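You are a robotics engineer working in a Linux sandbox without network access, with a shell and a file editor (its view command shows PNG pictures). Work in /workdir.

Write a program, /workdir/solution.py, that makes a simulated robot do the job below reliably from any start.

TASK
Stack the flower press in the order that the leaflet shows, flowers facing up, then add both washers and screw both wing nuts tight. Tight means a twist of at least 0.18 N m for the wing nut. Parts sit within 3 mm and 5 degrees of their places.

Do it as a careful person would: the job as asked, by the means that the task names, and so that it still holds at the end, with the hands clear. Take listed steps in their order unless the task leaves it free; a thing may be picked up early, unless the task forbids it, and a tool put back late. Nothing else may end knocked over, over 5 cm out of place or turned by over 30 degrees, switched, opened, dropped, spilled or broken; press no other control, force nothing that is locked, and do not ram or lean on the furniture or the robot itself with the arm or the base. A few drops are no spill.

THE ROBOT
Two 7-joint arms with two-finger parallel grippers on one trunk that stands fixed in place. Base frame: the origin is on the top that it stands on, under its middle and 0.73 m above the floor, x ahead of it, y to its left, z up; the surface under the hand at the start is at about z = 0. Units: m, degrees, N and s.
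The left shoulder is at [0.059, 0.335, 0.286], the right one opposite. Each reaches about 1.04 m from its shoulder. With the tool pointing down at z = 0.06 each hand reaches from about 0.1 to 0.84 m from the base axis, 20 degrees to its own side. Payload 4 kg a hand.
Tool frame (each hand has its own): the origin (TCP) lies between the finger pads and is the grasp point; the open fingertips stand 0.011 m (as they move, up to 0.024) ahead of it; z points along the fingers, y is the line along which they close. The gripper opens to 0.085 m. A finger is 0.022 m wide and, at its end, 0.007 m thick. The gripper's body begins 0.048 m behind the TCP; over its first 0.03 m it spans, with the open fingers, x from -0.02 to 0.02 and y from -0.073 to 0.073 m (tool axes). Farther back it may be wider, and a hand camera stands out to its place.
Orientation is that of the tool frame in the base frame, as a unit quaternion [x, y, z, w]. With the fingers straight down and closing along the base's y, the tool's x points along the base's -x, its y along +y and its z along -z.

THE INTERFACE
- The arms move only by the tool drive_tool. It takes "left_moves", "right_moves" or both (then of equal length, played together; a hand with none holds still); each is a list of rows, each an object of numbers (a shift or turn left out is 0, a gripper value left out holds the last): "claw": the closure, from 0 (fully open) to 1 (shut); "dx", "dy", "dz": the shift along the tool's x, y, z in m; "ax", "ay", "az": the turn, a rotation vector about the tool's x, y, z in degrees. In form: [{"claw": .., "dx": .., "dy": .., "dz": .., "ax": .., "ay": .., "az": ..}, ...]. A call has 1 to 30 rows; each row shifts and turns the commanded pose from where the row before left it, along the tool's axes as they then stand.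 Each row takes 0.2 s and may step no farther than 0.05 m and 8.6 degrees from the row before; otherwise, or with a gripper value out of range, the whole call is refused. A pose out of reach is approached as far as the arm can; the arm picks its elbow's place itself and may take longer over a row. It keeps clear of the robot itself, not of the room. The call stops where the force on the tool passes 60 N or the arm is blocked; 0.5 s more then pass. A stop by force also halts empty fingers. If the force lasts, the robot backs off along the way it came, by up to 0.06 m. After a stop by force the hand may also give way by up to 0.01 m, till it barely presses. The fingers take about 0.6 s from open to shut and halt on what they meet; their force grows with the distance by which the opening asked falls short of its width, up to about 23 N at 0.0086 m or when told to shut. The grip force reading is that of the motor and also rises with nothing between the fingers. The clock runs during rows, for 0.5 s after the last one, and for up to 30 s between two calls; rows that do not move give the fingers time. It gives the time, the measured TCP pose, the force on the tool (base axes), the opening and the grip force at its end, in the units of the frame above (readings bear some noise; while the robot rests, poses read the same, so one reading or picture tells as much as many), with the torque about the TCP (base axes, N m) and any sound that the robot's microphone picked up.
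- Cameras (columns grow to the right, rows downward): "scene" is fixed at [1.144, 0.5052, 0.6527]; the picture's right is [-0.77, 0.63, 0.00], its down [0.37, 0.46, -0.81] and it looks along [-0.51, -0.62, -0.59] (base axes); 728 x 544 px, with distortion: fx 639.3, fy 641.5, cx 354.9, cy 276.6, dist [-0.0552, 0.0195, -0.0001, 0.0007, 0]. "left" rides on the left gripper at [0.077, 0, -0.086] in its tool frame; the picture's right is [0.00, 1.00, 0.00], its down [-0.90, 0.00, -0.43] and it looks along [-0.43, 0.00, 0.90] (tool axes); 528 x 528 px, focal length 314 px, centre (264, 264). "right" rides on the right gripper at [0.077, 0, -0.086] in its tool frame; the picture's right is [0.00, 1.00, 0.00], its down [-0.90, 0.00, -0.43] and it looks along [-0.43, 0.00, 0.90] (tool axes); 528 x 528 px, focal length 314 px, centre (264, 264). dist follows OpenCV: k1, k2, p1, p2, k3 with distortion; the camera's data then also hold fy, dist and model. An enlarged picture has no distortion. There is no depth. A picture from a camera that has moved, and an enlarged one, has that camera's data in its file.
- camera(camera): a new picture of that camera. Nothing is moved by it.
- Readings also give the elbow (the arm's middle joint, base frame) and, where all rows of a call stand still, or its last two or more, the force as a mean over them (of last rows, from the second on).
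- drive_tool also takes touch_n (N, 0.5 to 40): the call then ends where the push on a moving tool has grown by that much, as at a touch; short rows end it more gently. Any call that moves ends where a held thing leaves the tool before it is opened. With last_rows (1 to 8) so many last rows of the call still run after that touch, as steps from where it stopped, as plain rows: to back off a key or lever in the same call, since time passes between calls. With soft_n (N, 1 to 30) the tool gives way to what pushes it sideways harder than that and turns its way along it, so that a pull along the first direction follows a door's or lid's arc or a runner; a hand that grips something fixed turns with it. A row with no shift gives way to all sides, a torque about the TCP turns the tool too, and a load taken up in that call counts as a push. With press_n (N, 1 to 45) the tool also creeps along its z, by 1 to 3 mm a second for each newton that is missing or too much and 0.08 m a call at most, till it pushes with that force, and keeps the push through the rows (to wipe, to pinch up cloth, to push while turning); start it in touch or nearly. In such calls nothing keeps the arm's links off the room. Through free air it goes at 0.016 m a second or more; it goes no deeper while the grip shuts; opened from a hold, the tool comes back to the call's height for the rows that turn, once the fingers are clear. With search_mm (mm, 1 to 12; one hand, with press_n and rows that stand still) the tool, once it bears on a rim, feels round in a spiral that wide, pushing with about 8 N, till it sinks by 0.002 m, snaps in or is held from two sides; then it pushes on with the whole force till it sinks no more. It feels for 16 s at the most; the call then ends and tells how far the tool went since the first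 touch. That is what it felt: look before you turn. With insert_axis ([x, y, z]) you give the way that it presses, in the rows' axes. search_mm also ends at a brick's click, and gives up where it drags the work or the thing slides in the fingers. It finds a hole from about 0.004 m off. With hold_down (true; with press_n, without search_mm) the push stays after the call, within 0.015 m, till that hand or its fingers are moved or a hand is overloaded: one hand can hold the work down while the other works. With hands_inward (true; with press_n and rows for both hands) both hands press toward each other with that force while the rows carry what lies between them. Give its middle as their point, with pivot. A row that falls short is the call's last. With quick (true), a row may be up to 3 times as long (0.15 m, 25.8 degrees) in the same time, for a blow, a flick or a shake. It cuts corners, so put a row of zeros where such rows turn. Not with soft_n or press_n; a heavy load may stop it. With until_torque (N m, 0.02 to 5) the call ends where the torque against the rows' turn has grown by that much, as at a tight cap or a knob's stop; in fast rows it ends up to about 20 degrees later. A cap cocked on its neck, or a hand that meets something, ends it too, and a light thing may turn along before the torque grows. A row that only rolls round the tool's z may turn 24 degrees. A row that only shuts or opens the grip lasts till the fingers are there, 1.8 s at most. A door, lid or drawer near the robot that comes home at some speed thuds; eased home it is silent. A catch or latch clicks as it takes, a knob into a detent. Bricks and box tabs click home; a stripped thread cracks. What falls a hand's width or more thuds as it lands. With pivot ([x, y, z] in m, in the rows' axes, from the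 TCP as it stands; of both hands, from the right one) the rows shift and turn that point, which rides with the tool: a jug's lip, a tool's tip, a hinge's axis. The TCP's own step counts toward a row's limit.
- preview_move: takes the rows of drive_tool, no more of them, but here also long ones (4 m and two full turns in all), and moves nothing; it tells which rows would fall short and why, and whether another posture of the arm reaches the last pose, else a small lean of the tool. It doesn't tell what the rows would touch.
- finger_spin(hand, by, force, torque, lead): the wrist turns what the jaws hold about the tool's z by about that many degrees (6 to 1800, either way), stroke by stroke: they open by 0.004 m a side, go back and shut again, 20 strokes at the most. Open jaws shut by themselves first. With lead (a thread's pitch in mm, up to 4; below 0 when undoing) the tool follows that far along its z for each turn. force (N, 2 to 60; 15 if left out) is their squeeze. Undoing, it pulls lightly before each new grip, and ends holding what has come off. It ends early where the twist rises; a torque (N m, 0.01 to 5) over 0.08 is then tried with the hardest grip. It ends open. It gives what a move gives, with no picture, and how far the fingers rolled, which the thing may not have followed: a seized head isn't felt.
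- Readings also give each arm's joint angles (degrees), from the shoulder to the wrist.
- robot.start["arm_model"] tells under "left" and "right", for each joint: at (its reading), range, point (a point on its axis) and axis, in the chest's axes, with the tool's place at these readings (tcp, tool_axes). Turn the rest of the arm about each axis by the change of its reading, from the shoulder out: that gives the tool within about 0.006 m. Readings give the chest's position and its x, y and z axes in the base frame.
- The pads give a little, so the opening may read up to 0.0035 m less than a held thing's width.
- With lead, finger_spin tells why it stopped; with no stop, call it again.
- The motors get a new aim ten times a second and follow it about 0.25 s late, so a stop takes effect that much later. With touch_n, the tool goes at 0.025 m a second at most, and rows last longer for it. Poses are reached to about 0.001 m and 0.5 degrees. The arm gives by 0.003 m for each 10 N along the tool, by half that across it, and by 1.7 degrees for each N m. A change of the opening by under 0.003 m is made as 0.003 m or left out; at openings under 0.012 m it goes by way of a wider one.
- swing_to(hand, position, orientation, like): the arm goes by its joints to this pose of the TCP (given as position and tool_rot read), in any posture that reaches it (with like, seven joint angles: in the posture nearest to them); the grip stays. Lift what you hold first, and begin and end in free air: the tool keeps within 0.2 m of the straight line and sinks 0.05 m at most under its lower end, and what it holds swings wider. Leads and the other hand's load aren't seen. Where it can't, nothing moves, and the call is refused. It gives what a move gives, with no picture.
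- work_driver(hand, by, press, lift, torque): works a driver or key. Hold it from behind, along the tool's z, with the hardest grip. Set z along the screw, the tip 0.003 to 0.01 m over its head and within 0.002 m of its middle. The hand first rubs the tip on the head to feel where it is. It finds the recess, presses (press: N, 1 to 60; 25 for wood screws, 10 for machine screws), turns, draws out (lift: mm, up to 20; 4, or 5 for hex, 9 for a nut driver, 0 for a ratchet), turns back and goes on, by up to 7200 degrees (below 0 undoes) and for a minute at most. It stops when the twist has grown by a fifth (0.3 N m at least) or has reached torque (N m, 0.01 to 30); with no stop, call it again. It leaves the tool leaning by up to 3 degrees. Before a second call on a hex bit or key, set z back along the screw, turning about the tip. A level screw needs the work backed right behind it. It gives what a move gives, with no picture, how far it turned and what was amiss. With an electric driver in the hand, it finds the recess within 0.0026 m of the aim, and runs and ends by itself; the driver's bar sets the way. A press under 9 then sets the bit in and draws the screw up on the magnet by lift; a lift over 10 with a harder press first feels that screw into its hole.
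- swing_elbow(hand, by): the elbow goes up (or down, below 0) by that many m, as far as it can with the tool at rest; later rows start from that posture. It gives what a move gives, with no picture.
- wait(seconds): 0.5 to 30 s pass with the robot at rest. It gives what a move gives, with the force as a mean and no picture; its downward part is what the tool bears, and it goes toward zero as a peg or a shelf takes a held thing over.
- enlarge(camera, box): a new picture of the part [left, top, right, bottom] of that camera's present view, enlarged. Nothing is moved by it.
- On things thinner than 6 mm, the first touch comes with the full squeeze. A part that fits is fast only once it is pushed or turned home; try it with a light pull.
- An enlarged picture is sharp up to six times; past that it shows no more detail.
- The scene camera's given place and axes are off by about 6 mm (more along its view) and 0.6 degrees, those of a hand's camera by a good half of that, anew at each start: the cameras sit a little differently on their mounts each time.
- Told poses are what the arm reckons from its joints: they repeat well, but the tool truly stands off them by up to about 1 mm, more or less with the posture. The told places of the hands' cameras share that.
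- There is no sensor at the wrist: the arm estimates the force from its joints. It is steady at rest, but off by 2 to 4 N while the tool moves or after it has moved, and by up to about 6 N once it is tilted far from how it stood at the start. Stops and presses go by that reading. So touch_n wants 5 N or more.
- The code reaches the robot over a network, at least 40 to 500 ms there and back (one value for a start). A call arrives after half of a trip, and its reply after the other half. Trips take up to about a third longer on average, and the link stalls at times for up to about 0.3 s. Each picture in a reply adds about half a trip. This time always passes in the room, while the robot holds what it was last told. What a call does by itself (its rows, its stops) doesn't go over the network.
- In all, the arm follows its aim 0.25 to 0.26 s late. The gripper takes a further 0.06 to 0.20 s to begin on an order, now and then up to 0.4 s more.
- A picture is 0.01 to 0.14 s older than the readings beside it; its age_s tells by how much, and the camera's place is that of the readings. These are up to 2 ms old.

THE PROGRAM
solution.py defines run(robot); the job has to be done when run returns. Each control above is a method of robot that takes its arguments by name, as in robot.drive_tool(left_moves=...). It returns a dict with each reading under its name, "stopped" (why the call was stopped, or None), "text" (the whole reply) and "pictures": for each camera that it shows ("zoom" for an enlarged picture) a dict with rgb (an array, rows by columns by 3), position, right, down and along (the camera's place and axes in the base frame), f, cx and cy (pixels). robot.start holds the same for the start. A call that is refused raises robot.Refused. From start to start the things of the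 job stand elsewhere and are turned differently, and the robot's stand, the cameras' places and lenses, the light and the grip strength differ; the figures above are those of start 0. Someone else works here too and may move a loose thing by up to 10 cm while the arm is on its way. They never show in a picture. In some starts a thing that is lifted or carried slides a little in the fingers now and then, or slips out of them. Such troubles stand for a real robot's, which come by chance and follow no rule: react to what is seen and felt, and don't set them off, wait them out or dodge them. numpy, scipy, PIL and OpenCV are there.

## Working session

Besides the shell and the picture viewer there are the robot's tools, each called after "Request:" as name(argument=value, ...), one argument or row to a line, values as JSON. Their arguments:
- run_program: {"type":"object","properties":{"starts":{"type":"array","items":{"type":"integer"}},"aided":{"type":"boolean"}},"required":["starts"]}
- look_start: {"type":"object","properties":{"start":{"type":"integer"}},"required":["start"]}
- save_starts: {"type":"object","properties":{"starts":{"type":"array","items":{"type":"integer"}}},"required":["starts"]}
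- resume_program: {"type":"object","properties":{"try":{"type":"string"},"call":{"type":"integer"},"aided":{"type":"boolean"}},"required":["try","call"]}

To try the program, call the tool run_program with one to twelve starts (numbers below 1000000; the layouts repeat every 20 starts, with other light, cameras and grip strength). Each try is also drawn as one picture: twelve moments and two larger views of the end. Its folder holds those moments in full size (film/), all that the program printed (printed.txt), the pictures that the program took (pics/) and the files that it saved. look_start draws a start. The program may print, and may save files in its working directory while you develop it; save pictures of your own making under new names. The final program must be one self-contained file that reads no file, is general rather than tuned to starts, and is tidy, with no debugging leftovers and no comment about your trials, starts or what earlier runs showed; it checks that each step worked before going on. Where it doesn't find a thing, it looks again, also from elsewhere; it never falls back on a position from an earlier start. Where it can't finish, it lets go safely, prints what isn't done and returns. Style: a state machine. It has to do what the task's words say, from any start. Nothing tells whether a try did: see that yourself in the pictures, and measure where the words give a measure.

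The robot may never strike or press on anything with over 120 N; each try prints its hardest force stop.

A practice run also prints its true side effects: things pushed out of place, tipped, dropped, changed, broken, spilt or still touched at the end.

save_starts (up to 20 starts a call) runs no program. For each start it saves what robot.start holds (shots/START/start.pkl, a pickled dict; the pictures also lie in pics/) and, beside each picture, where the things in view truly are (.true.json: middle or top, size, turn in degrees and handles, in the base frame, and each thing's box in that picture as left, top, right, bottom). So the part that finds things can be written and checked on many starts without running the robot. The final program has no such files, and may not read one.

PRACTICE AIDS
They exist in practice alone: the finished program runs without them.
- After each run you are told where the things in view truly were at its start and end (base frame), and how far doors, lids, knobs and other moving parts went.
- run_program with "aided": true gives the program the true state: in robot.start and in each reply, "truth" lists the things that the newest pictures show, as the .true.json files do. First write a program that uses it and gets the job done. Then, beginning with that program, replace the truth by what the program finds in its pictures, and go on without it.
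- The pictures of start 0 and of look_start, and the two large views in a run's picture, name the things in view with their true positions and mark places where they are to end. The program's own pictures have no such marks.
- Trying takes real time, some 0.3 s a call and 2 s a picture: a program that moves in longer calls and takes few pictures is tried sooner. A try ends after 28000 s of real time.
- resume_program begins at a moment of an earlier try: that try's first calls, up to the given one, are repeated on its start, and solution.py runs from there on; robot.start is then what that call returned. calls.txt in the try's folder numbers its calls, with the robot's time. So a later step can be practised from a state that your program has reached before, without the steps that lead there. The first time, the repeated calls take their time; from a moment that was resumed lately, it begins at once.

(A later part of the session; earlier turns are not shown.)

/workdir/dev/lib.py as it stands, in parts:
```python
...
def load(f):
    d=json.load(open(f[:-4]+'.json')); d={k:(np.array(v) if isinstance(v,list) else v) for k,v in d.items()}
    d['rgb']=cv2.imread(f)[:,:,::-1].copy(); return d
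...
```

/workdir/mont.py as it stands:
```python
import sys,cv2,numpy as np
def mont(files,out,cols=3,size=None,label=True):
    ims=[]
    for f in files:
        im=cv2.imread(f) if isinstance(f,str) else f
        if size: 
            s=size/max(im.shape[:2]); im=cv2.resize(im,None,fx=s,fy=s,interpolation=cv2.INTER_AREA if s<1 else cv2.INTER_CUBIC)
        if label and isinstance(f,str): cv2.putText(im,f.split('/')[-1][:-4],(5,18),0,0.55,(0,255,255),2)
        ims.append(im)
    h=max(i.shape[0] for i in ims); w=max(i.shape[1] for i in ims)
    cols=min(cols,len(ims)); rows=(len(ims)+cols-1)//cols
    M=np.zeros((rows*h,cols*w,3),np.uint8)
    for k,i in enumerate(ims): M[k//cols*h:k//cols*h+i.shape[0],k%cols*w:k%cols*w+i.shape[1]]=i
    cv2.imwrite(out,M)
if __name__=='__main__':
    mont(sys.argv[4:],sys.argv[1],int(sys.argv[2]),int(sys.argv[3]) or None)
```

```bash
cd /workdir; cat dev/p2_vision.py
```

```text
# ---------------------------------------------------------------- vision

class View:
    """A picture with the camera that took it. `mount` corrects the camera's told place."""

    def __init__(self, picture, mount=None):
        axes = np.column_stack([picture["right"], picture["down"], picture["along"]])
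        self.told = rigid(Rotation.from_matrix(axes).as_matrix(), picture["position"])
        self.mount = np.eye(4) if mount is None else mount
        self.focal = np.array([picture["f"], picture.get("fy", picture["f"])], float)
        self.centre = np.array([picture["cx"], picture["cy"]], float)
        self.dist = picture.get("dist")
        self.rgb = cv2.GaussianBlur(np.asarray(picture["rgb"], np.float32), (0, 0), 0.7)
        self.size = np.array(self.rgb.shape[1::-1])
        self.clear = np.ones(self.rgb.shape[:2], np.float32)
        self.tool = None

    @property
    def frame(self):
        return self.told @ self.mount

    def project(self, points):
        local = apply(invert(self.frame), points)
        flat = local[..., :2] / np.maximum(local[..., 2:], 1e-3)
        if self.dist is not None:
            r2 = np.minimum((flat ** 2).sum(-1, keepdims=True), 1.0)
            flat = flat * (1 + self.dist[0] * r2 + self.dist[1] * r2 ** 2)
        return flat * self.focal + self.centre

    def pixels_per_metre(self, point):
        return self.focal[0] / max(apply(invert(self.frame), point)[2], 0.02)

    def hide(self, corners):
        """Leave out of all searches what lies behind the convex body with these corners."""
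        outline = np.clip(self.project(corners), -2e4, 2e4).astype(np.int32)
        cv2.fillConvexPoly(self.clear, cv2.convexHull(outline), 0.0)

    def sample(self, pixels):
        """Colours at a 2-D array of pixel places, and whether each place is in clear view."""
        places = np.clip(pixels - 0.5, -1e4, 1e4).astype(np.float32)
        colours = cv2.remap(self.rgb, places, None, cv2.INTER_LINEAR, borderMode=cv2.BORDER_REPLICATE)
        return colours, cv2.remap(self.clear, places, None, cv2.INTER_LINEAR) > 0.99

    def sees(self, points):
        return self.sample(self.project(np.atleast_2d(points))[None])[1][0]


class Patch:
    """A picture redrawn to scale on a rectangle in the xy plane of a frame."""

    def __init__(self, view, frame, size, pitch):
        self.frame, self.pitch = frame, pitch
        counts = [int(round(s / pitch / 2)) for s in size]
        self.x, self.y = np.meshgrid(*[np.arange(-n, n + 1) * pitch for n in counts])
        self.points = apply(frame, np.stack([self.x, self.y, 0 * self.x], -1))
        self.rgb, self.seen = view.sample(view.project(self.points))

    def colour(self, where=True):
        chosen = self.seen & where
        return np.median(self.rgb[chosen], axis=0) if chosen.any() else np.zeros(3)


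def log_colour(rgb):
    return np.log(rgb + 12.0)


def warmth(rgb):
    """Higher on paper, card and wood than on the blue board."""
    return log_colour(rgb) @ np.float32([1.0, 0.0, -0.6])


def blueness(rgb):
    return log_colour(rgb) @ np.float32([0.0, -1.0, 1.0])


def shifted(image, dx, dy):
    """The image as seen from a place dx, dy pixels farther on."""
    return cv2.warpAffine(image, np.float32([[1, 0, -dx], [0, 1, -dy]]), image.shape[1::-1])


def best_peaks(score, floor, spacing, most):
    """Rows and columns of the highest separate peaks of a score map."""
    score = score.copy()
    for _ in range(most):
        row, column = np.unravel_index(np.argmax(score), score.shape)
        if score[row, column] < floor:
            return
        yield row, column
        cv2.circle(score, (int(column), int(row)), int(spacing), -1e9, -1)


def find_rectangles(patch, feature, size, contrast, floor, most):
    """Rectangles inside which the feature is higher: (score, centre, yaw), best first."""
    rows, columns = patch.seen.shape
    side = int(np.hypot(rows, columns)) + 2
    length, width = size[0] / patch.pitch, size[1] / patch.pitch
    layers = np.dstack([feature(patch.rgb), patch.seen]).astype(np.float32)
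    best = np.full((rows, columns), -1.0, np.float32)
    best_angle = np.zeros((rows, columns))
    for angle in np.arange(0.0, 180.0, 2.0):
        turn = cv2.getRotationMatrix2D(((columns - 1) / 2, (rows - 1) / 2), angle, 1.0)
        turn[:, 2] += (side - columns) / 2, (side - rows) / 2
        turned = cv2.warpAffine(layers, turn, (side, side))
        sides = []
        for dx, dy, span, offset in ((0, 1, (int(length), 1), width / 2), (1, 0, (1, int(width)), length / 2)):
            ahead, behind = shifted(turned, 2 * dx, 2 * dy), shifted(turned, -2 * dx, -2 * dy)
            rise = (ahead[..., 0] - behind[..., 0]) * (ahead[..., 1] * behind[..., 1] > 0.99)
            rise = cv2.blur(np.clip(rise / contrast, -1, 1), span)
            sides += [shifted(rise, -offset * dx, -offset * dy), -shifted(rise, offset * dx, offset * dy)]
        score = 0.3 * (sides[0] + sides[1]) + 0.2 * (sides[2] + sides[3])
        score = cv2.warpAffine(score, turn, (columns, rows), flags=cv2.INTER_LINEAR | cv2.WARP_INVERSE_MAP)
        best_angle[score > best] = angle
        best = np.maximum(best, score)
    yaw = bearing(patch.frame[:3, 0])
    return [(float(best[peak]), patch.points[peak], yaw + best_angle[peak])
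            for peak in best_peaks(best, floor, width / 3, most)]


def match_edges(view, points, normals, reach, feature=None):
    """Look along each outline normal for the edge.

    With a feature, the edge is its steepest outward fall; without, the innermost strong
    change of colour. Gives the edge pixels, the normals in the picture and which were found.
    """
    pixels = view.project(points)
    tangents = unit(view.project(points + 1e-4 * normals[1]) - pixels)
    across = tangents[:, ::-1] * [1, -1]
    outward = view.project(points + 1e-4 * normals[0]) - pixels
    across *= np.where((across * outward).sum(-1, keepdims=True) < 0, -1, 1)
    scale = view.pixels_per_metre(points.mean(0))
    span = int(max(reach * scale, 2.0) * 2) + 2
    steps = np.arange(-span, span + 1) / 2
    line = pixels[:, None] + steps[None, :, None] * across[:, None]
    looks = [view.sample(line + side * tangents[:, None]) for side in (-1.5, 0.0, 1.5)]
    colours = np.mean([look[0] for look in looks], axis=0)
    if feature is None:
        strength = np.linalg.norm(colours[:, 2:] - colours[:, :-2], axis=-1) / (colours.mean((1, 2))[:, None] + 20)
    else:
        values = feature(colours)
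        strength = values[:, :-2] - values[:, 2:]
    inner = strength[:, 1:-1]
    crest = (inner >= strength[:, :-2]) & (inner > strength[:, 2:]) & (inner > 0.035)
    crest &= inner >= (0.45 if feature is None else 0.999) * (inner * crest).max(1, keepdims=True)
    index = crest.argmax(1) + 1
    before, here, after = (strength[np.arange(len(points)), index + k] for k in (-1, 0, 1))
    offset = steps[index + 1] + 0.25 * (after - before) / np.maximum(2 * here - before - after, 1e-6)
    seen = looks[1][1].all(1)
    return pixels + offset[:, None] * across, across, crest.any(1) & seen, seen


def fit_outline(views, outline, frame, spread, reaches, feature=None):
    """Move a frame until the outline that rides on it lies on the edges in the pictures.

    `outline` is (points, outward normals, tangents) in the frame; `spread` says how far the
    frame may be off along and about its own axes. Gives the frame and, for each outline
    point, 1 where an edge bears it out, 0 where none does and NaN where it is out of sight.
    """
    points, directions = outline[0], np.array(outline[1:])
    spread, step = np.asarray(spread, float), np.zeros(6)

    def misses(scaled, matches):
        placed = apply(frame @ nudge(scaled * spread), points)
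        return [((view.project(placed) - edge) * across).sum(-1)
                for view, (edge, across, _, _) in zip(views, matches)]

    for reach in reaches:
        now = frame @ nudge(step * spread)
        matches = [match_edges(view, apply(now, points), directions @ now[:3, :3].T, reach, feature)
                   for view in views]
        slack = [max(0.5, reach * view.pixels_per_metre(now[:3, 3]) / 5) for view in views]

        def residuals(scaled):
            parts = [(miss / s)[match[2]] for miss, s, match in zip(misses(scaled, matches), slack, matches)]
            errors = np.concatenate(parts)
            return np.concatenate([np.sign(errors) * np.sqrt(np.log1p(errors ** 2)), scaled])

        step = least_squares(residuals, step, diff_step=None, max_nfev=15).x
    borne = [match[2] & (np.abs(miss) < 2.5 * s) for miss, s, match in zip(misses(step, matches), slack, matches)]
    seen = np.any([match[3] for match in matches], axis=0)
    return frame @ nudge(step * spread), np.where(seen, np.any(borne, axis=0), np.nan)


def flat_outline(points, normals):
    return points, normals, np.cross(UP, normals)


def plate_outline(holes):
    """Edge of a plate's top face, with or without the rims of its holes."""
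    x, y = PLATE_SIZE[0] / 2, PLATE_SIZE[1] / 2
    pairs = [((t, s * y, 0), (0, s, 0)) for s in (1, -1) for t in np.linspace(-x + 0.003, x - 0.003, 36)]
    pairs += [((s * x, t, 0), (s, 0, 0)) for s in (1, -1) for t in np.linspace(-y + 0.003, y - 0.003, 14)]
    if holes:
        rim, outward = ring(HOLE_RADIUS, 20)
        pairs += [(p + (s * HOLE_X, 0, 0), -n) for s in (1, -1) for p, n in zip(rim, outward)]
    return flat_outline(*np.array(pairs, float).transpose(1, 0, 2))


def share(support):
    """Share of the outline in sight that edges bear out; 0 if too little is in sight."""
    return float(np.nanmean(support)) if np.isfinite(support).mean() > 0.35 else 0.0


def flower_tints(rgb, paper):
    """Masks of the pixels that have each flower's colour, given the colour of the paper."""
    red, green, blue = np.moveaxis(log_colour(rgb) - log_colour(paper), -1, 0)
    return {"fern": (green - red > 0.07) & (green - blue > 0.15),
            "poppy": (red - green > 0.45) & (np.abs(green - blue) < 0.5 * (red - green)),
            "marigold": (green - blue > 0.45) & (red > green) & (red - green < 0.45 * (green - blue)),
            "lavender": (blue - green > 0.18) & (red > green)}


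@dataclass
class Plate:
    """A plate-shaped part. Its frame lies in the top face, x toward the head of its print."""
    kind: str
    frame: np.ndarray
    support: float = 1.0

    @property
    def centre(self):
        return self.frame[:3, 3]

    @property
    def yaw(self):
        return bearing(self.frame[:3, 0])

    def overlaps(self, other, margin=0.0):
        boxes = [(tuple(p.centre[:2] * 1000), tuple(np.add(PLATE_SIZE, margin) * 1000), p.yaw) for p in (self, other)]
        return cv2.rotatedRectangleIntersection(*boxes)[0] != cv2.INTERSECT_NONE


def name_plate(view, frame, board_colour):
    """Tell from its colours which part lies in the frame: (kind, +1 or -1 for the head's end)."""
    patch = Patch(view, frame, (0.150, 0.047), 0.001)
    middle = patch.seen & (np.abs(patch.x) < 0.056)
    if middle.sum() < 1500:
        return None, 1
    ground = patch.colour((np.abs(patch.y) > 0.019) | (np.abs(patch.x) > 0.056))
    red, green, blue = log_colour(ground) - log_colour(board_colour)
    if red - blue < 0.18 or red < 0.1:
        return None, 1
    if red - blue < 0.72:
        tints = {kind: mask & middle for kind, mask in flower_tints(patch.rgb, ground).items()}
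        kind = max(FLOWERS, key=lambda k: tints[k].sum() * (0.3 if k == "fern" else 1.0))
        if tints[kind].sum() < 150:
            return None, 1
        print_mask = tints[kind]
    else:
        light = warmth(patch.rgb)
        border = np.maximum(light[2:6].mean(0), light[-6:-2].mean(0))
        print_mask = middle & (np.abs(patch.y) < 0.016) & (light < np.minimum(light[2:6].mean(0), light[-6:-2].mean(0)) - 0.25)
        reddish = (red - green) > 0.52
        kind = "spacer" if not reddish else "lid" if print_mask.sum() > 0.07 * middle.sum() else "base"
        if kind != "lid":
            return kind, 1
    lead = patch.x[print_mask].mean()
    return kind, (1 if (lead > 0) != (kind in ("fern", "lid")) else -1)


def find_plates(view, frame, size, board_colour, pitch=0.0015):
    """All plates that lie about level in a region of the picture."""
    patch = Patch(view, frame, size, pitch)
    plates = []
    for score, centre, yaw in find_rectangles(patch, warmth, PLATE_SIZE, 0.3, 0.55, 14):
        kind, end = name_plate(view, level_frame(centre, yaw), board_colour)
        if kind:
            plates.append(Plate(kind, level_frame(centre, yaw + 90 * (1 - end)), score))
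    return plates


def find_board(view, centre=(0.5, -0.05), size=(1.1, 1.3)):
    """Frame of the blue board, x along it and y toward the robot, and its colour."""
    patch = Patch(view, level_frame((*centre, BOARD_Z), 0.0), size, 0.005)
    found = find_rectangles(patch, blueness, BOARD_SIZE, 0.12, 0.4, 1)
    if not found:
        raise Setback("the board is not in sight")
    _, middle, yaw = found[0]
    return level_frame(middle, yaw if heading(yaw + 90) @ middle < 0 else yaw + 180)


def board_colour_in(view, board):
    patch = Patch(view, board, np.subtract(BOARD_SIZE, 0.04), 0.004)
    if patch.seen.sum() < 50:
        raise Setback("the board is not in sight")
    tone = warmth(patch.rgb) - 0.4 * log_colour(patch.rgb).mean(-1)
    return patch.colour(tone < np.percentile(tone[patch.seen], 35))
```

```bash
cd /workdir; cat dev/p4_arm.py; cat dev/e3.py; cat dev/dbg.py; cat dev/lib.py
```

```text
# ---------------------------------------------------------------- the arms
#
# A pose is (x, y, z, azimuth, lean). The fingers always close along a level line. The
# azimuth is the side on which the hand's camera stands; a positive lean tips the fingers
# toward that side, which brings the camera on top.

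CARRY_Z = 0.112
HIGH_Z = 0.35
FULL_OPENING = 0.085
ARM_REACH = 0.716
JOINT_MARGIN = np.array([10, 10, 10, 6, 10, 6, 14])
ELBOW_SWIVEL = 15.0
# Spheres (x, y, z, radius) in the tool frame that cover the hand, its camera and the wrist.
HAND_SPHERES = np.array([
    (0, 0.045, -0.035, 0.020), (0, -0.045, -0.035, 0.020), (0, 0.052, -0.065, 0.022), (0, -0.052, -0.065, 0.022),
    (0, 0, -0.105, 0.043), (0, 0, -0.15, 0.045), (0, 0, -0.2, 0.045), (0, 0, -0.25, 0.046), (0, 0, -0.31, 0.052),
    (-0.04, 0, -0.092, 0.026), (0.08, 0, -0.095, 0.026), (0.06, 0.028, -0.14, 0.03), (0.06, -0.028, -0.14, 0.03)])


def tool_axes(azimuth, lean):
    side, a = heading(np.asarray(azimuth, float)), np.radians(np.asarray(lean, float))[..., None]
    x, z = side * np.cos(a) + UP * np.sin(a), side * np.sin(a) - UP * np.cos(a)
    return np.stack([x, np.cross(z, x), z], axis=-1)


def tool_frame(pose):
    return rigid(tool_axes(pose[3], pose[4]), pose[:3])


def pose_of(frame):
    azimuth = bearing(np.cross(UP, frame[:3, 1]))
    return np.array([*frame[:3, 3], azimuth, np.degrees(np.arctan2(frame[:3, 2] @ heading(azimuth), -frame[2, 2]))])


def pose_with(point_in_tool, place, azimuth, lean=0.0):
    """The pose that brings a point of the tool frame to a place."""
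    return np.array([*(place - tool_axes(azimuth, lean) @ point_in_tool), azimuth, lean])


def moved(pose, shift):
    return pose + np.array([*shift, 0.0, 0.0])


def raised(pose, z):
    return moved(pose, UP * (z - pose[2]))


def between(waypoints, stride=0.04, turn=7.0):
    """Poses at even steps along straight lines through the waypoints."""
    poses = [waypoints[0]]
    for a, b in zip(waypoints, waypoints[1:]):
        count = np.ceil(max(np.linalg.norm((b - a)[:3]) / stride, np.linalg.norm((b - a)[3:]) / turn, 1))
        poses += list(np.linspace(a, b, int(count) + 1)[1:])
    return np.array(poses)


class Room:
    """What the arms have to keep clear of."""

    def __init__(self):
        self.board = self.leaflet = self.press = None

    def clearance(self, centres, radii):
        """Least distance between the spheres (along the last axis) and the things around."""
        floor = np.full(centres.shape[:-1], RAIL_Z + 0.004)
        if self.board is not None:
            along = np.abs(apply(invert(self.board), centres)[..., 0])
            floor = np.where(along > BOARD_SIZE[0] / 2 + 0.01, 0.12, floor)
        room = centres[..., 2] - floor
        if self.leaflet is not None:
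            x, y, z = np.moveaxis(apply(invert(self.leaflet), centres), -1, 0)
            face = z * np.cos(LEAFLET_SLOPE) - y * np.sin(LEAFLET_SLOPE)
            limits = [face, z - LEAFLET_HEIGHT, np.abs(x) - LEAFLET_WIDTH / 2, y - 0.2]
            room = np.minimum(room, np.max(limits, axis=0))
        if self.press is not None:
            local = apply(invert(self.press), centres)
            to_bolt = np.hypot(np.abs(local[..., 0]) - HOLE_X, local[..., 1]) - BOLT_RADIUS
            room = np.minimum(room, np.hypot(np.maximum(to_bolt, 0), np.maximum(centres[..., 2] - BOLT_TOP_Z, 0)))
        return (room - radii).min(-1)


class Arm:
    """One arm with its gripper and camera."""

    def __init__(self, robot, side, room):
        self.robot, self.side, self.room = robot, side, room
        self.reading = robot.start
        self.outward = 1.0 if side == "left" else -1.0
        model, chest = robot.start["arm_model"][side], np.array(robot.start["chest position"])
        self.shoulder, elbow, wrist = np.array(model["point"])[[1, 3, 5]] + chest
        tcp, axes = model["tcp"] + chest, np.array(model["tool_axes"]).T
        self.lengths = np.linalg.norm([elbow - self.shoulder, wrist - elbow, tcp - wrist], axis=1)
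        self.limits = np.array(model["range"], float)
        angles, chain = self._twists(elbow, wrist, axes)
        self.senses = np.sign((chain * model["axis"]).sum(-1))
        self.zeros = model["at"] - self.senses * angles
        self.aim = self.frame
        self.camera_in_tool = invert(rigid(axes, self.frame[:3, 3])) @ View(robot.start["pictures"][side]).told
        self.mount = None
        self.parked = False

    # -- readings

    def read(self, name):
        return self.reading[f"{self.side}_{name}"]

    @property
    def frame(self):
        return rigid(Rotation.from_quat(self.read("tool_rot")).as_matrix(), self.read("position"))

    @property
    def pose(self):
        return pose_of(self.frame)

    @property
    def opening(self):
        return self.read("gripper_width")

    # -- reach

    def _twists(self, elbow, wrist, axes):
        """The turn about each of the seven joint axes, and these axes."""
        upper, fore, hand = unit(elbow - self.shoulder), unit(wrist - elbow), axes[..., 2]
        up = np.broadcast_to(UP, upper.shape)
        chain = np.stack([np.broadcast_to(heading(0.0), upper.shape), up, unit(np.cross(up, upper)), upper,
                          unit(np.cross(upper, fore)), fore, unit(np.cross(fore, hand)), hand, axes[..., 0]], axis=-2)
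        before, axis, after = chain[..., :-2, :], chain[..., 1:-1, :], chain[..., 2:, :]
        return np.degrees(np.arctan2((np.cross(before, after) * axis).sum(-1), (before * after).sum(-1))), axis

    def posture(self, poses, swivel=ELBOW_SWIVEL):
        """Joint angles, elbow and wrist for poses, with the elbow swung outward by `swivel`."""
        axes = tool_axes(poses[..., 3], poses[..., 4])
        wrist = poses[..., :3] - self.lengths[2] * axes[..., 2]
        span = np.linalg.norm(wrist - self.shoulder, axis=-1, keepdims=True)
        line = (wrist - self.shoulder) / span
        ahead = (self.lengths[0] ** 2 - self.lengths[1] ** 2 + span ** 2) / (2 * span)
        top = unit(UP - line[..., 2:] * line)
        sideways = top * np.cos(np.radians(swivel)) + self.outward * np.cross(top, line) * np.sin(np.radians(swivel))
        elbow = self.shoulder + ahead * line + np.sqrt(np.maximum(self.lengths[0] ** 2 - ahead ** 2, 1e-6)) * sideways
        return wrap(self.zeros + self.senses * self._twists(elbow, wrist, axes)[0]), elbow, wrist

    def ease(self, poses):
        """How comfortably the arm takes each pose: below 0 it cannot, from 1 on it has room to spare."""
        poses = np.atleast_2d(poses)
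        joints, elbow, wrist = self.posture(poses)
        slack = np.minimum(joints - self.limits[:, 0], self.limits[:, 1] - joints) - JOINT_MARGIN
        hand = poses[:, None, :3] + np.einsum("nij,kj->nki", tool_axes(poses[:, 3], poses[:, 4]), HAND_SPHERES[:, :3])
        links = [a + t * (b - a) for a, b in ((self.shoulder, elbow), (elbow, wrist)) for t in np.linspace(0.25, 1, 6)]
        return np.min([slack.min(-1) / 20, (np.abs(joints[:, 5]) - 18) / 20,
                       (ARM_REACH - np.linalg.norm(wrist - self.shoulder, axis=-1)) / 0.03,
                       (self.room.clearance(hand, HAND_SPHERES[:, 3]) - 0.003) / 0.015,
                       (self.room.clearance(np.stack(links, 1), 0.05) - 0.005) / 0.02], axis=0)

    def route(self, start, goal):
        """Waypoints from one raised pose to another that keep within the joints' ranges and clear of things."""
        least = min(0.0, *self.ease([start, goal])) - 0.15
        turn = wrap(goal[3] - start[3])
        for azimuth in start[3] + np.array([turn, turn - np.copysign(360, turn)]):
            end = np.array([*goal[:3], azimuth, goal[4]])
            ways = [[]]
            for z, share_of_way, share_of_turn in itertools.product((0.2, HIGH_Z), (0.5, 0.2, 0.8, 0, 1), (0.5, 0, 1)):
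                via = raised(start + share_of_way * (end - start), z)
                via[3:] = start[3] + share_of_turn * (azimuth - start[3]), 0.0
                inward = at_height(self.shoulder - via[:3], 0.0)
                via = moved(via, unit(inward) * max(np.linalg.norm(inward) - (0.66 if z < HIGH_Z else 0.57), 0))
                ways += [[via], [via, raised(end, max(z, end[2]))], [raised(start, max(z, start[2])), via]]
            for way in ways:
                if self.ease(between([start, *way, end])).min() >= least:
                    return [*way, end]
        raise Setback(f"no clear way for the {self.side} arm")

    # -- motion

    def _play(self, rows, **options):
        """Run rows; True if they all ran."""
        for first in range(0, len(rows), 30):
            self.reading = self.robot.drive_tool(**{f"{self.side}_moves": rows[first:first + 30]}, **options)
            if self.reading["stopped"]:
                self.aim = self.frame
                return False
        return True

    def _rows(self, waypoints, stride):
        start = pose_of(self.aim)
        start[3] = waypoints[0][3] + wrap(start[3] - waypoints[0][3])
        rows = []
        for pose in between([start, *waypoints], stride)[1:]:
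            frame = tool_frame(pose)
            step = invert(self.aim) @ frame
            numbers = [*step[:3, 3], *Rotation.from_matrix(step[:3, :3]).as_rotvec(degrees=True)]
            rows.append({key: float(n) for key, n in zip(("dx", "dy", "dz", "ax", "ay", "az"), numbers)})
            self.aim = frame
        return rows

    def move(self, pose, stride=0.04, **options):
        """Go straight to a pose nearby; True unless a touch ended the move."""
        self.parked = False
        done = self._play(self._rows([pose], stride), **options)
        if np.linalg.norm(self.frame[:3, 3] - self.aim[:3, 3]) > 0.012:
            self.aim = self.frame
            raise Setback(f"the {self.side} arm fell short")
        return done

    def travel(self, goal):
        """Go to a raised pose by a clear way."""
        start = pose_of(self.aim)
        if start[2] < CARRY_Z - 0.004:
            start = raised(start, CARRY_Z)
            self.move(start)
        self.parked = False
        self._play(self._rows([start, *self.route(start, goal)], 0.045)[1:])
        miss = invert(tool_frame(goal)) @ self.frame
        if np.linalg.norm(miss[:3, 3]) > 0.006 or Rotation.from_matrix(miss[:3, :3]).magnitude() > 0.04:
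            self.aim = self.frame
            raise Setback(f"the {self.side} arm fell short")

    def park(self):
        if not self.parked:
            spot = at_height(self.shoulder + 0.34 * heading(42 * self.outward), HIGH_Z)
            poses = np.array([(*spot, azimuth, 0.0) for azimuth in range(0, 360, 10)])
            twist = self.posture(poses)[0][:, 6] - np.clip(self.read("joint angles")[6], -100, 100)
            self.travel(poses[np.abs(twist).argmin()])
            self.parked = True

    def open_to(self, opening):
        self._play([{"claw": float(np.clip(1 - opening / FULL_OPENING, 0, 1))}])

    # -- the camera

    def _view(self, picture):
        view = View(picture, self.mount)
        view.tool = view.told @ invert(self.camera_in_tool)
        inner, tip = self.opening / 2, fingertip_reach(self.opening)
        bodies = [box_corners((-0.022, 0.022), (-0.05, 0.05), (-0.07, -0.046))]
        for side in (1, -1):
            bodies.append(box_corners((-0.013, 0.013), side * np.array([inner - 0.0015, inner + 0.012]), (-0.02, tip + 0.002)))
            bodies.append(np.vstack([box_corners((-0.02, 0.02), side * np.array([inner - 0.002, inner + 0.028]), [tip - 0.03]),
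                                     box_corners((-0.02, 0.02), side * np.array([min(inner, 0.015), 0.08]), [-0.06])]))
        for corners in bodies:
            view.hide(apply(view.tool, corners))
        return view

    def look(self):
        return self._view(self.robot.camera(camera=self.side)["pictures"][self.side])

    def look_closely(self, view, points, margin):
        """An enlarged picture of the part of the present view around these points."""
        box = box_around(view, points, margin)
        return self._view(self.robot.enlarge(camera=self.side, box=box)["pictures"]["zoom"])


def box_around(view, points, margin):
    points = np.atleast_2d(points)
    pixels = view.project(points)
    low, high = pixels.min(0), pixels.max(0)
    half = (high - low) / 2 + margin * view.pixels_per_metre(points.mean(0))
    half = np.clip((half / view.size).max(), 1 / 12, 0.5) * view.size
    centre = np.clip((low + high) / 2, half, view.size - half)
    return [int(round(n)) for n in (*(centre - half), *(centre + half))]


def run(robot):
    room=Room(); arms=[Arm(robot,s,room) for s in ('left','right')]
    T={t['name']:t for t in robot.start['truth']}
    keep={'truth':robot.start['truth'],'views':[]}
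    def save(tag,v): 
        v=pickle.loads(pickle.dumps(v.__dict__)); v['rgb']=None; keep['views'].append((tag,v))
    for a in arms: a.move(raised(a.pose,HIGH_Z)); rep(a,'up')
    for a in arms:
        a.park(); rep(a,'park'); print('  model',a.posture(a.pose,swivel(a))[0].round())
        a.reading=robot.swing_elbow(hand=a.side,by=0.2); rep(a,'elbow')
    sv=View(robot.camera(camera='scene')['pictures']['scene']); room.board=b=find_board(sv)
    for s in (1,-1): robot.enlarge(camera='scene',box=box_around(sv,apply(b,box_corners((-s*0.09,s*0.39),(-0.17,0.17),[0])),0.01))
    r=robot.enlarge(camera='scene',box=box_around(sv,apply(b,np.vstack([box_corners((-0.33,0.3),[0.17],[0]),box_corners((-0.33,0.3),[0.33],[0.27])])),0.01))
    keep['truth2']=r['truth']
    room.leaflet=b@level_frame((-0.02,0.17,-BOARD_Z),0)
    c=np.array(T['press base']['centre']); yaw=T['press base']['yaw']; room.press=level_frame(c,yaw)
    for a in arms:
        n=0
        for k in range(4):
            for lean in (0,15,-15,25,-25):
                p=np.array([c[0],c[1],0.125,yaw+90*k+20,lean])
                if a.ease(p)[0]>0: break
            else: continue
            try: a.travel(p)
            except Setback as e: print(e); rep(a,'FAIL'); continue
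            rep(a,'cal'); print('  model',a.posture(a.pose,swivel(a))[0].round()); v=a.look()
            print('  tool',(v.tool[:3,3]-a.frame[:3,3])*1000,pose_of(v.tool)[3:])
            for s in (1,-1): a.look_closely(v,at_height(c+s*HOLE_X*heading(yaw),BOLT_TOP_Z),0.012)
        for u in (0.27,0.1):
            P=np.array([[*apply(b,[u*a.outward,0,0])[:2],z,az,0] for az in range(0,360,30) for z in (0.2,)]); e=a.ease(P)
            if e.max()>0:
                try: a.travel(P[e.argmax()]); a.look(); rep(a,'survey')
                except Setback as e: print(e)
        a.park(); rep(a,'park')
    pickle.dump(keep,open('keep.pkl','wb'))
# dev only
import pickle,time
np.set_printoptions(precision=4,suppress=True,linewidth=200)
def swivel(a):
    fr=a.frame; w=fr[:3,3]-a.lengths[2]*fr[:3,2]; line=unit(w-a.shoulder); top=unit(UP-line[2]*line); e=np.array(a.read('elbow'))-a.shoulder
    return np.degrees(np.arctan2(e@(a.outward*np.cross(top,line)),e@top))
def rep(a,tag=''):
    p=a.pose; q=np.array(a.read('joint angles')); sw=swivel(a)
    print(tag,a.side[0],'t',a.reading['clock'],'p',p[:3],p[3:].round(1),'err',((a.frame-a.aim)[:3,3]*1000).round(1),'F',a.read('ft_force'),'T',a.read('torque'),'w',a.opening,a.read('grip_force'),'sw %.0f'%sw,'q',q.round(),(a.reading['stopped'] or '')[:90],flush=True)
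import json,sys,glob,pickle,time,os
_d=os.path.dirname(os.path.abspath(__file__))
for _f in sorted(glob.glob(_d+'/p[0-9]*.py')): exec(compile(open(_f).read(),_f,'exec'))
np.set_printoptions(precision=4,suppress=True,linewidth=170)
sys.path.insert(0,_d+'/..')
from mont import mont
def load(f):
    d=json.load(open(f[:-4]+'.json')); d={k:(np.array(v) if isinstance(v,list) else v) for k,v in d.items()}
    d['rgb']=cv2.imread(f)[:,:,::-1].copy(); return d
def bgr(a): return np.clip(a,0,255).astype(np.uint8)[:,:,::-1].copy()
def draw(im,view,pts,col=(0,255,0),r=1):
    for u in view.project(np.asarray(pts)): 
        if abs(u).max()<5000: cv2.circle(im,(int((u[0]-.5)*16),int((u[1]-.5)*16)),r*16,col,-1,cv2.LINE_AA,4)
def things(i):
    th={}
    for c in ['scene','left','right']:
        for x in json.load(open(f'shots/{i}/pics/000_{c}.true.json'))['things']: th[(x['name'],tuple(x.get('centre',[0])))]=x
    return list(th.values())
STARTS=sorted(int(f.split('/')[1]) for f in glob.glob('shots/*/start.pkl'))
```

```bash
cd /workdir; ls runs/006_start1 runs/006_start1/film runs/006_start1/pics | head -80; cut -c1-260 runs/006_start1/printed.txt | head -40; cat runs/006_start1/calls.txt | cut -c1-200 | head -30; python3 summ.py 1 | head -40
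```

```text
runs/006_start1:
calls.txt
film
film.png
pics
printed.txt
solution.py

runs/006_start1/film:
00_0s.png
01_5s.png
02_11s.png
03_12s.png
04_21s.png
05_27s.png
06_41s.png
07_47s.png
08_54s.png
09_61s.png
10_66s.png
11_70s.png

runs/006_start1/pics:
000_left.json
000_left.png
000_right.json
000_right.png
000_scene.json
000_scene.png
009_scene.json
009_scene.png
010_zoom.json
010_zoom.png
011_zoom.json
011_zoom.png
012_zoom.json
012_zoom.png
016_left.json
016_left.png
017_zoom.json
017_zoom.png
019_zoom.json
019_zoom.png
021_left.json
021_left.png
022_zoom.json
022_zoom.png
023_zoom.json
023_zoom.png
026_left.json
026_left.png
027_zoom.json
027_zoom.png
028_zoom.json
028_zoom.png
031_left.json
031_left.png
032_zoom.json
032_zoom.png
033_zoom.json
033_zoom.png
035_left.json
035_left.png
038_left.json
038_left.png
046_right.json
046_right.png
047_zoom.json
047_zoom.png
048_zoom.json
048_zoom.png
050_right.json
050_right.png
up l t 1.3 p [0.4824 0.4007 0.3503] [179.8   0. ] err [-0.2 -0.1  0.3] F [0.9, -0.8, -0.4] T [0.27, 0.03, 0.03] w 0.0851 0.1 sw -25 q [  30.   21.   58.   81.  -18.   87. -152.] 
up r t 2.3 p [ 0.4527 -0.0787  0.3506] [179.9   0. ] err [-0.2 -0.2  0.6] F [-0.6, -0.2, 0.7] T [0.03, -0.05, -0.12] w 0.0851 0.0 sw 10 q [ 20.  22. -19.  72.   7.  87. 141.] 
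park l t 5.5 p [0.3158 0.5616 0.3495] [130.3   0.2] err [ 0.4 -0.6 -0.5] F [1.4, -0.4, -0.4] T [0.33, 0.44, 0.14] w 0.0851 0.1 sw -7 q [  9.   5.  58.  95.  -4.  82. -82.] 
  model [  5.   5.  53.  95.  -4.  82. -82.]
elbow l t 6.6 p [0.3157 0.5617 0.3495] [130.3   0.2] err [ 0.3 -0.5 -0.5] F [1.4, -0.5, -0.4] T [0.34, 0.42, 0.1] w 0.0851 0.0 sw -7 q [  9.   5.  58.  95.  -4.  82. -82.] 
park r t 10.6 p [ 0.3145 -0.5634  0.3501] [69.8  0.4] err [-0.2 -0.9  0.1] F [-0.9, -1.2, -2.0] T [0.14, -0.19, -0.09] w 0.0851 0.1 sw -1 q [-25.   4.  20.  94.  -2.  82. 115.] 
  model [-30.   5.  14.  94.  -2.  82. 115.]
elbow r t 11.7 p [ 0.3149 -0.5631  0.3498] [70.   0.2] err [ 0.2 -0.6 -0.2] F [-1.0, -0.8, -1.9] T [0.01, -0.14, -0.08] w 0.0851 0.0 sw -2 q [-25.   4.  20.  94.  -2.  82. 115.] 
cal l t 25.8 p [0.549  0.0536 0.1251] [155.  -15.1] err [1.  0.6 0.1] F [1.8, 0.6, -0.1] T [0.01, 0.46, 0.13] w 0.0851 0.1 sw 15 q [ 16.  38. -23.  95.  27.  37. 153.] 
  model [ 16.  37. -22.  96.  28.  38. 153.]
  tool [-0.3041 -0.4211 -0.6503] [155.0578 -15.0571]
cal l t 30.8 p [0.5486 0.0535 0.1251] [-114.9   -0.1] err [0.6 0.5 0.1] F [2.0, 0.7, -0.4] T [-0.08, 0.41, 0.05] w 0.0851 0.1 sw 3 q [28. 44. -2. 76.  2. 60. 84.] 
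  model [29. 43. -2. 77.  3. 60. 84.]
  tool [ 0.0163 -0.2497 -0.4043] [-115.0107   -0.0658]
cal l t 35.6 p [0.549  0.0534 0.125 ] [-25.1  -0.1] err [1.  0.4 0. ] F [0.8, -0.1, 0.5] T [0.05, -0.01, 0.1] w 0.0851 0.1 sw -15 q [ 41.  44.  22.  77. -17.  62.   8.] 
  model [ 42.  44.  23.  77. -16.  62.   8.]
  tool [ 0.2085 -0.0248 -0.6129] [-24.9925   0.0907]
cal l t 40.5 p [0.5484 0.053  0.1253] [65.1  0. ] err [0.4 0.  0.3] F [2.1, 0.0, 0.0] T [0.03, 0.49, 0.12] w 0.0851 0.1 sw -32 q [ 52.  48.  43.  78. -34.  67. -70.] 
  model [ 52.  49.  44.  77. -33.  67. -70.]
  tool [ 0.3102  0.2495 -0.5036] [65.02    0.0833]
survey l t 44.8 p [0.356  0.2431 0.2005] [-0.3  0.3] err [0.2 0.5 0.5] F [1.0, -0.5, -0.1] T [0.29, 0.21, 0.03] w 0.0851 0.0 sw -6 q [ 49.   8.  38. 121.  -7.  52.  -7.] 
survey l t 46.8 p [0.4798 0.124  0.2005] [-0.1 -0.1] err [ 1.7 -0.5  0.5] F [0.4, -0.1, -1.5] T [-0.09, 0.18, -0.05] w 0.0851 0.0 sw -17 q [ 48.  29.  34.  92. -18.  64. -10.] 
park l t 50.4 p [0.3158 0.5626 0.3495] [40.2 -0.4] err [ 0.4  0.4 -0.5] F [1.0, -0.3, -1.3] T [0.11, 0.25, 0.0] w 0.0851 0.1 sw -10 q [14.  7. 64. 95. -6. 82. 11.] 
the right arm fell short
FAIL r t 53.7 p [ 0.4834 -0.1449  0.2571] [72.   3.4] err [0. 0. 0.] F [-0.6, -1.1, 0.6] T [0.08, -0.02, -0.01] w 0.0856 0.5 sw 4 q [15. 23. -9. 88.  0. 68. 49.] stopped in row 13 (right hand): the force on the tool passed its limit at 65 N (the readin
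the right arm fell short
FAIL r t 56.2 p [ 0.5031 -0.0991  0.2561] [29.7  3.4] err [0. 0. 0.] F [-0.5, -2.2, -0.2] T [0.17, -0.23, -0.33] w 0.0851 0.2 sw 0 q [28. 26.  1. 83.  0. 68.  2.] stopped in row 9 (right hand): the force on the tool passed its limit at 65 N (the reading
the right arm fell short
FAIL r t 57.7 p [ 0.5177 -0.0588  0.2447] [18.7  2.1] err [0. 0. 0.] F [1.0, -3.5, -1.0] T [0.36, -0.09, -0.05] w 0.0851 0.4 sw -0 q [ 31.  31.   2.  76.  -2.  71. -10.] stopped in row 4 (right hand): the force on the tool passed its limit at 60 N (the reading
cal r t 60.7 p [0.5479 0.0538 0.1266] [64.8  0.8] err [-0.1  0.8  1.6] F [0.2, -4.8, -1.3] T [0.49, -0.05, -0.06] w 0.0851 0.3 sw 8 q [34. 51. -8. 61.  6. 68. 23.] 
  model [34. 51. -8. 61.  7. 68. 23.]
  tool [ 0.1462  0.5403 -0.3762] [64.8047  0.8784]
survey r t 65.6 p [ 0.6213 -0.0135  0.1998] [-0.2 -0.3] err [-0.6  1.  -0.2] F [-2.1, -1.0, -0.3] T [0.07, -0.37, -0.17] w 0.0851 0.1 sw -3 q [ 31.  52.   6.  45.  -6.  83. -27.] 
Traceback (most recent call last):
  File "solution.py", line 710, in run
    a.park(); rep(a,'park')
1 1.3 s drive_tool
2 2.3 s drive_tool
3 5.5 s drive_tool
4 6.6 s swing_elbow
5 10.6 s drive_tool
6 11.7 s swing_elbow
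7 12.0 s camera
8 12.7 s enlarge
9 13.2 s enlarge
10 13.7 s enlarge
11 21.4 s drive_tool
12 25.8 s drive_tool
13 26.1 s camera
14 26.6 s enlarge
15 27.1 s enlarge
16 30.8 s drive_tool
17 31.1 s camera
18 31.6 s enlarge
19 32.0 s enlarge
20 35.6 s drive_tool
21 35.9 s camera
22 36.4 s enlarge
23 36.8 s enlarge
24 40.5 s drive_tool
25 40.9 s camera
26 41.4 s enlarge
27 41.8 s enlarge
28 44.8 s drive_tool
29 45.1 s camera
30 46.8 s drive_tool
--- 1 board [0.548 0.053] 135 L [0.4826, 0.4008, 0.2689] R [0.4529, -0.0785, 0.3165] cam [ 1.0793 -0.156   0.9224]
     press base [0.548, 0.053, 0.041] rel 0.0 0.0 yaw 135.0 rel 0 tilt 0 [0.008, 0.074]
     press lid [0.46, -0.015, 0.021] rel -0.11 0.014 yaw 134.0 rel -1 tilt 0 [0.015, 0.027]
     wing nut [0.579, -0.119, 0.015] rel -0.1 -0.144 yaw 120.0 rel -15 tilt 90 [0.008, 0.022]
     wing nut [0.432, 0.098, 0.015] rel -0.05 0.114 yaw 96.0 rel -39 tilt 90 [0.008, 0.022]
     flower press leaflet [0.314, -0.117, 0.133] rel -0.286 0.045 yaw 133.0 rel -2 tilt 0 [0.0, 0.265]
```

View /workdir/runs/006_start1/film.png

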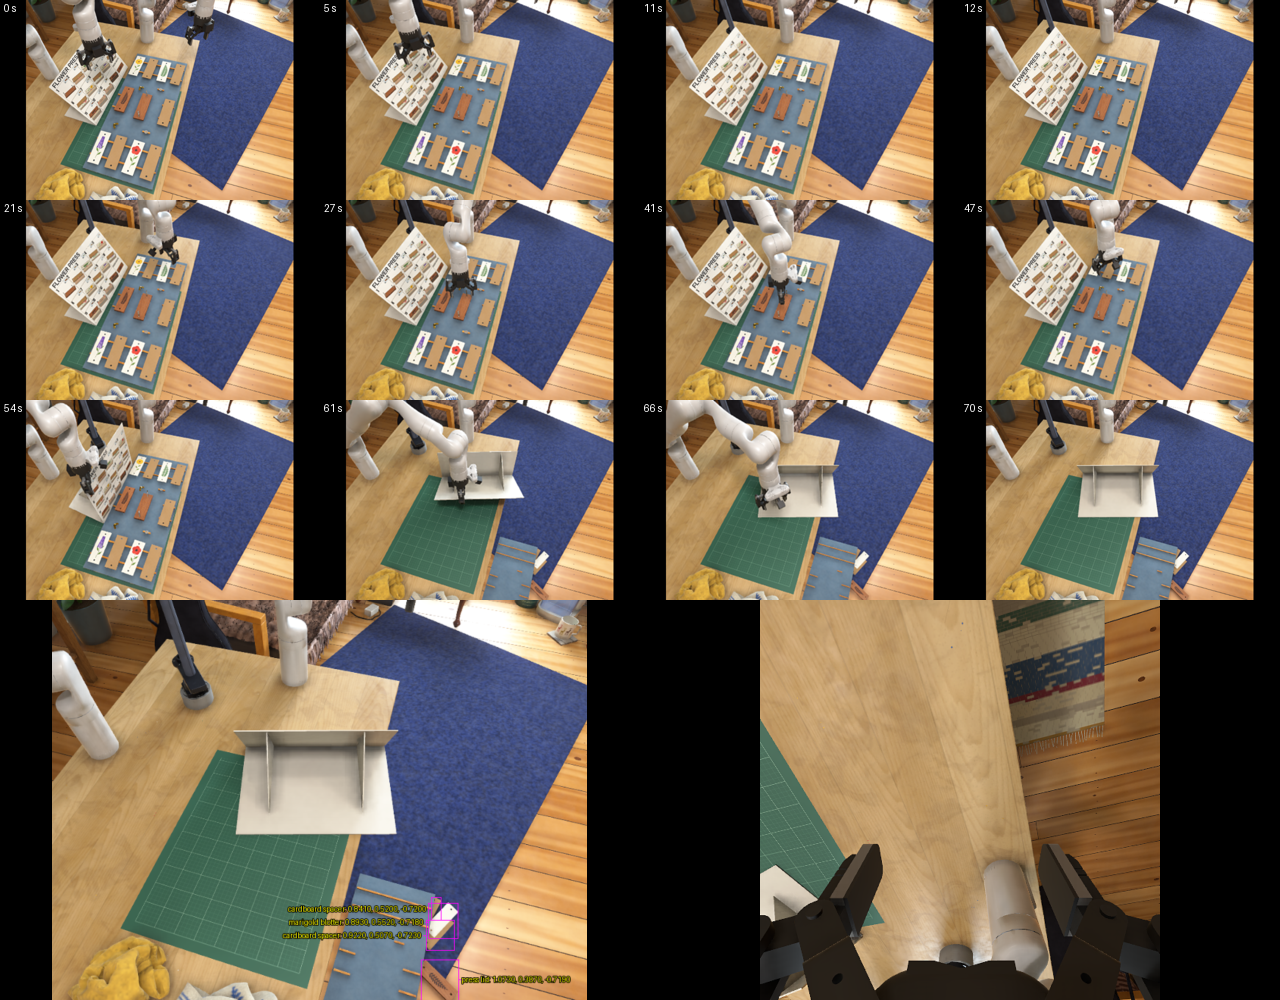

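```bash
cd /workdir; python3 - <<'E'
import pickle
k=pickle.load(open('runs/006_start0/keep.pkl','rb'))
for t in k['truth']: print(t)
E
cut -c1-230 runs/006_start0/printed.txt | grep -v model | head -40
```

```text
{'name': 'press base', 'centre': [0.627, -0.17, 0.041], 'size': [0.16, 0.055, 0.066], 'yaw': -98.0, 'tilt': 0, 'foot_top_z': [0.008, 0.074]}
{'name': 'cardboard spacer', 'centre': [0.752, -0.42, 0.017], 'size': [0.16, 0.055, 0.004], 'yaw': 88.0, 'tilt': 0, 'foot_top_z': [0.015, 0.019]}
{'name': 'fern blotter', 'centre': [0.667, 0.12, 0.016], 'size': [0.16, 0.055, 0.002], 'yaw': 91.0, 'tilt': 0, 'foot_top_z': [0.015, 0.018]}
{'name': 'cardboard spacer', 'centre': [0.582, 0.12, 0.017], 'size': [0.16, 0.055, 0.004], 'yaw': 89.0, 'tilt': 0, 'foot_top_z': [0.015, 0.019]}
{'name': 'poppy blotter', 'centre': [0.667, -0.42, 0.016], 'size': [0.16, 0.055, 0.002], 'yaw': 88.0, 'tilt': 0, 'foot_top_z': [0.015, 0.018]}
{'name': 'cardboard spacer', 'centre': [0.582, -0.42, 0.017], 'size': [0.16, 0.055, 0.004], 'yaw': 91.0, 'tilt': 0, 'foot_top_z': [0.015, 0.019]}
{'name': 'marigold blotter', 'centre': [0.497, 0.12, 0.016], 'size': [0.16, 0.055, 0.002], 'yaw': 89.0, 'tilt': 0, 'foot_top_z': [0.015, 0.018]}
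{'name': 'cardboard spacer', 'centre': [0.752, 0.12, 0.017], 'size': [0.16, 0.055, 0.004], 'yaw': 88.0, 'tilt': 0, 'foot_top_z': [0.015, 0.019]}
{'name': 'lavender blotter', 'centre': [0.497, -0.42, 0.016], 'size': [0.16, 0.055, 0.002], 'yaw': 91.0, 'tilt': 0, 'foot_top_z': [0.015, 0.018]}
{'name': 'cardboard spacer', 'centre': [0.752, -0.15, 0.017], 'size': [0.16, 0.055, 0.004], 'yaw': 89.0, 'tilt': 0, 'foot_top_z': [0.015, 0.019]}
{'name': 'press lid', 'centre': [0.497, -0.15, 0.021], 'size': [0.16, 0.055, 0.012], 'yaw': 90.0, 'tilt': 0, 'foot_top_z': [0.015, 0.027]}
{'name': 'washer', 'centre': [0.685, -0.285, 0.016], 'size': [0.018, 0.018, 0.002], 'yaw': 90.0, 'tilt': 0, 'foot_top_z': [0.015, 0.017]}
{'name': 'washer', 'centre': [0.685, -0.015, 0.016], 'size': [0.018, 0.018, 0.002], 'yaw': 90.0, 'tilt': 0, 'foot_top_z': [0.015, 0.017]}
{'name': 'wing nut', 'centre': [0.555, -0.177, 0.015], 'size': [0.034, 0.014, 0.019], 'yaw': -103.0, 'tilt': 90, 'foot_top_z': [0.008, 0.022]}
{'name': 'wing nut', 'centre': [0.596, -0.05, 0.015], 'size': [0.034, 0.014, 0.019], 'yaw': 139.0, 'tilt': 90, 'foot_top_z': [0.008, 0.022]}
{'name': 'flower press leaflet', 'centre': [0.342, -0.125, 0.133], 'size': [0.42, 0.193, 0.265], 'yaw': 89.0, 'tilt': 0, 'foot_top_z': [0.0, 0.265]}
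up l t 1.1 p [0.4305 0.1613 0.3501] [180.   0.] err [-0.2  0.3  0.1] F [-1.5, 0.3, -0.7] T [0.03, -0.19, -0.04] w 0.0851 0.1 sw 17 q [ -8.  18. -45.  82.  13.  85. 143.] 
up r t 2.4 p [ 0.4685 -0.2749  0.3502] [-179.9   -0.1] err [-0.3 -0.1  0.2] F [0.7, -1.0, -0.9] T [0.01, 0.03, -0.12] w 0.0851 0.1 sw 47 q [-39.  34. -82.  81.  34.  93. 140.] 
park l t 6.4 p [0.3113 0.5624 0.3498] [-70.1   0.3] err [-0.6 -0.2 -0.2] F [1.3, -0.7, -0.1] T [0.17, 0.25, -0.14] w 0.0851 0.1 sw 1 q [-49.   5.  -6.  94.   0.  82. 113.] 
elbow l t 7.6 p [0.3113 0.5622 0.3502] [-70.2   0.1] err [-0.6 -0.4  0.2] F [2.0, -1.1, -0.1] T [0.21, 0.32, -0.17] w 0.0851 0.0 sw 1 q [-49.   5.  -6.  94.   0.  82. 113.] 
park r t 11.8 p [ 0.3089 -0.562   0.3499] [69.9 -0.1] err [-0.3 -0.1 -0.1] F [1.1, -1.7, -0.1] T [0.21, 0.32, 0.2] w 0.0851 0.1 sw 17 q [-101.   13.  -71.   93.   13.   83.   99.] 
elbow r t 13.6 p [ 0.3092 -0.5615  0.3498] [70.  -0.1] err [ 0.   0.4 -0.2] F [1.1, -1.0, -0.7] T [0.07, 0.1, -0.01] w 0.0851 0.1 sw 10 q [-92.   9. -56.  93.   8.  82. 104.] 
cal l t 20.8 p [ 0.6273 -0.1698  0.1244] [-77.7  14.8] err [ 0.3  0.2 -0.6] F [2.4, 2.0, 0.0] T [-0.26, 0.42, -0.29] w 0.0851 0.1 sw 25 q [ 32.  67. -24.  31.  13.  72.  35.] 
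  tool [-0.1151  0.1934 -0.2032] [-77.623   14.9373]
cal l t 26.1 p [ 0.6277 -0.1699  0.1248] [12.2 25.1] err [ 0.7  0.1 -0.2] F [1.1, 2.6, 1.3] T [-0.17, 0.37, -0.16] w 0.0851 0.1 sw -9 q [ 54.  64.  12.  38.  12.  66. -65.] 
  tool [ 0.1372  0.4532 -0.3383] [12.1669 25.18  ]
cal l t 31.8 p [ 0.6276 -0.1693  0.1245] [102.  -14.9] err [ 0.6  0.7 -0.5] F [0.8, 0.2, -0.8] T [-0.03, 0.15, 0.03] w 0.0851 0.1 sw -7 q [  40.   65.   10.   32.  -20.   72. -134.] 
  tool [0.6981 0.2765 0.3413] [102.0601 -14.9493]
no clear way for the left arm
FAIL l t 31.8 p [ 0.6276 -0.1693  0.1245] [102.  -14.9] err [ 0.6  0.7 -0.5] F [0.8, 0.2, -0.8] T [-0.03, 0.15, 0.03] w 0.0851 0.1 sw -7 q [  40.   65.   10.   32.  -20.   72. -134.] 
survey l t 37.4 p [0.6053 0.1155 0.2002] [0.1 0.1] err [0.3 0.5 0.2] F [2.7, 0.8, -0.1] T [-0.1, 0.34, -0.02] w 0.0851 0.1 sw 5 q [ 19.  42.  -5.  64.   3.  74. -24.] 
survey l t 40.4 p [ 0.6064 -0.0532  0.2002] [0.1 0.1] err [1.4 1.8 0.2] F [2.2, -0.2, -1.2] T [0.15, 0.4, 0.06] w 0.0851 0.1 sw 5 q [ 34.  57.  -4.  34.   3.  89. -36.] 
park l t 45.8 p [0.3125 0.562  0.3511] [70.   0.1] err [ 0.6 -0.6  1.1] F [0.7, 0.4, 1.6] T [0.01, 0.09, 0.06] w 0.0851 0.0 sw -3 q [-18.   4.  27.  95.  -2.  82. -25.] 
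cal r t 51.3 p [ 0.6266 -0.1693  0.1254] [-78.   -0.1] err [-0.4  0.7  0.4] F [-0.5, -1.5, -0.1] T [0.3, -0.07, 0.05] w 0.0851 0.0 sw 11 q [   9.   48.  -13.   69.   11.   64. -101.] 
  tool [-0.053  -0.1426 -0.1431] [-78.0022  -0.1017]
cal r t 56.4 p [ 0.6267 -0.1694  0.1257] [11.9  0.1] err [-0.3  0.6  0.7] F [1.4, -0.3, 0.7] T [-0.14, 0.3, 0.1] w 0.0851 0.1 sw 29 q [ -1.  52. -36.  68.  30.  68. -23.] 
  tool [-0.3244 -0.1842 -0.7599] [11.7578  0.1378]
cal r t 61.5 p [ 0.6266 -0.1702  0.1251] [101.9   0.1] err [-0.4 -0.2  0.1] F [-0.5, -1.2, -0.8] T [0.14, 0.02, 0.1] w 0.0851 0.0 sw 45 q [ -7.  58. -53.  68.  45.  74.  58.] 
  tool [-0.1108 -0.1643  0.3228] [101.8761   0.2265]
cal r t 67.1 p [ 0.6268 -0.17    0.1257] [-168.1  -14.9] err [-0.2  0.   0.7] F [1.1, -0.9, -1.4] T [0.12, 0.15, 0.1] w 0.0851 0.1 sw 54 q [-18.  58. -68.  88.  67.  62. 129.] 
  tool [ 0.4376  0.2028 -0.3973] [-168.1075  -14.9127]
survey r t 75.2 p [ 0.6039 -0.4249  0.2   ] [-0.3 -0.1] err [-1.1  0.1  0. ] F [0.5, -2.5, -2.1] T [0.35, 0.13, 0.06] w 0.0851 0.1 sw 25 q [-28.  42. -35.  72.  23.  73.  -7.] 
survey r t 77.6 p [ 0.6044 -0.2548  0.2005] [-0.5 -0.1] err [-0.6  0.2  0.5] F [-0.9, -1.2, 0.4] T [0.25, -0.18, 0.0] w 0.0851 0.1 sw 25 q [-10.  42. -34.  72.  23.  73. -24.] 
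park r t 81.3 p [ 0.3073 -0.561   0.3499] [-50.1  -0.1] err [-1.9  0.9 -0.1] F [-0.5, -0.3, -1.8] T [0.02, -0.04, 0.16] w 0.0851 0.1 sw 2 q [-59.   4. -17.  94.   1.  82.  -8.] 
```

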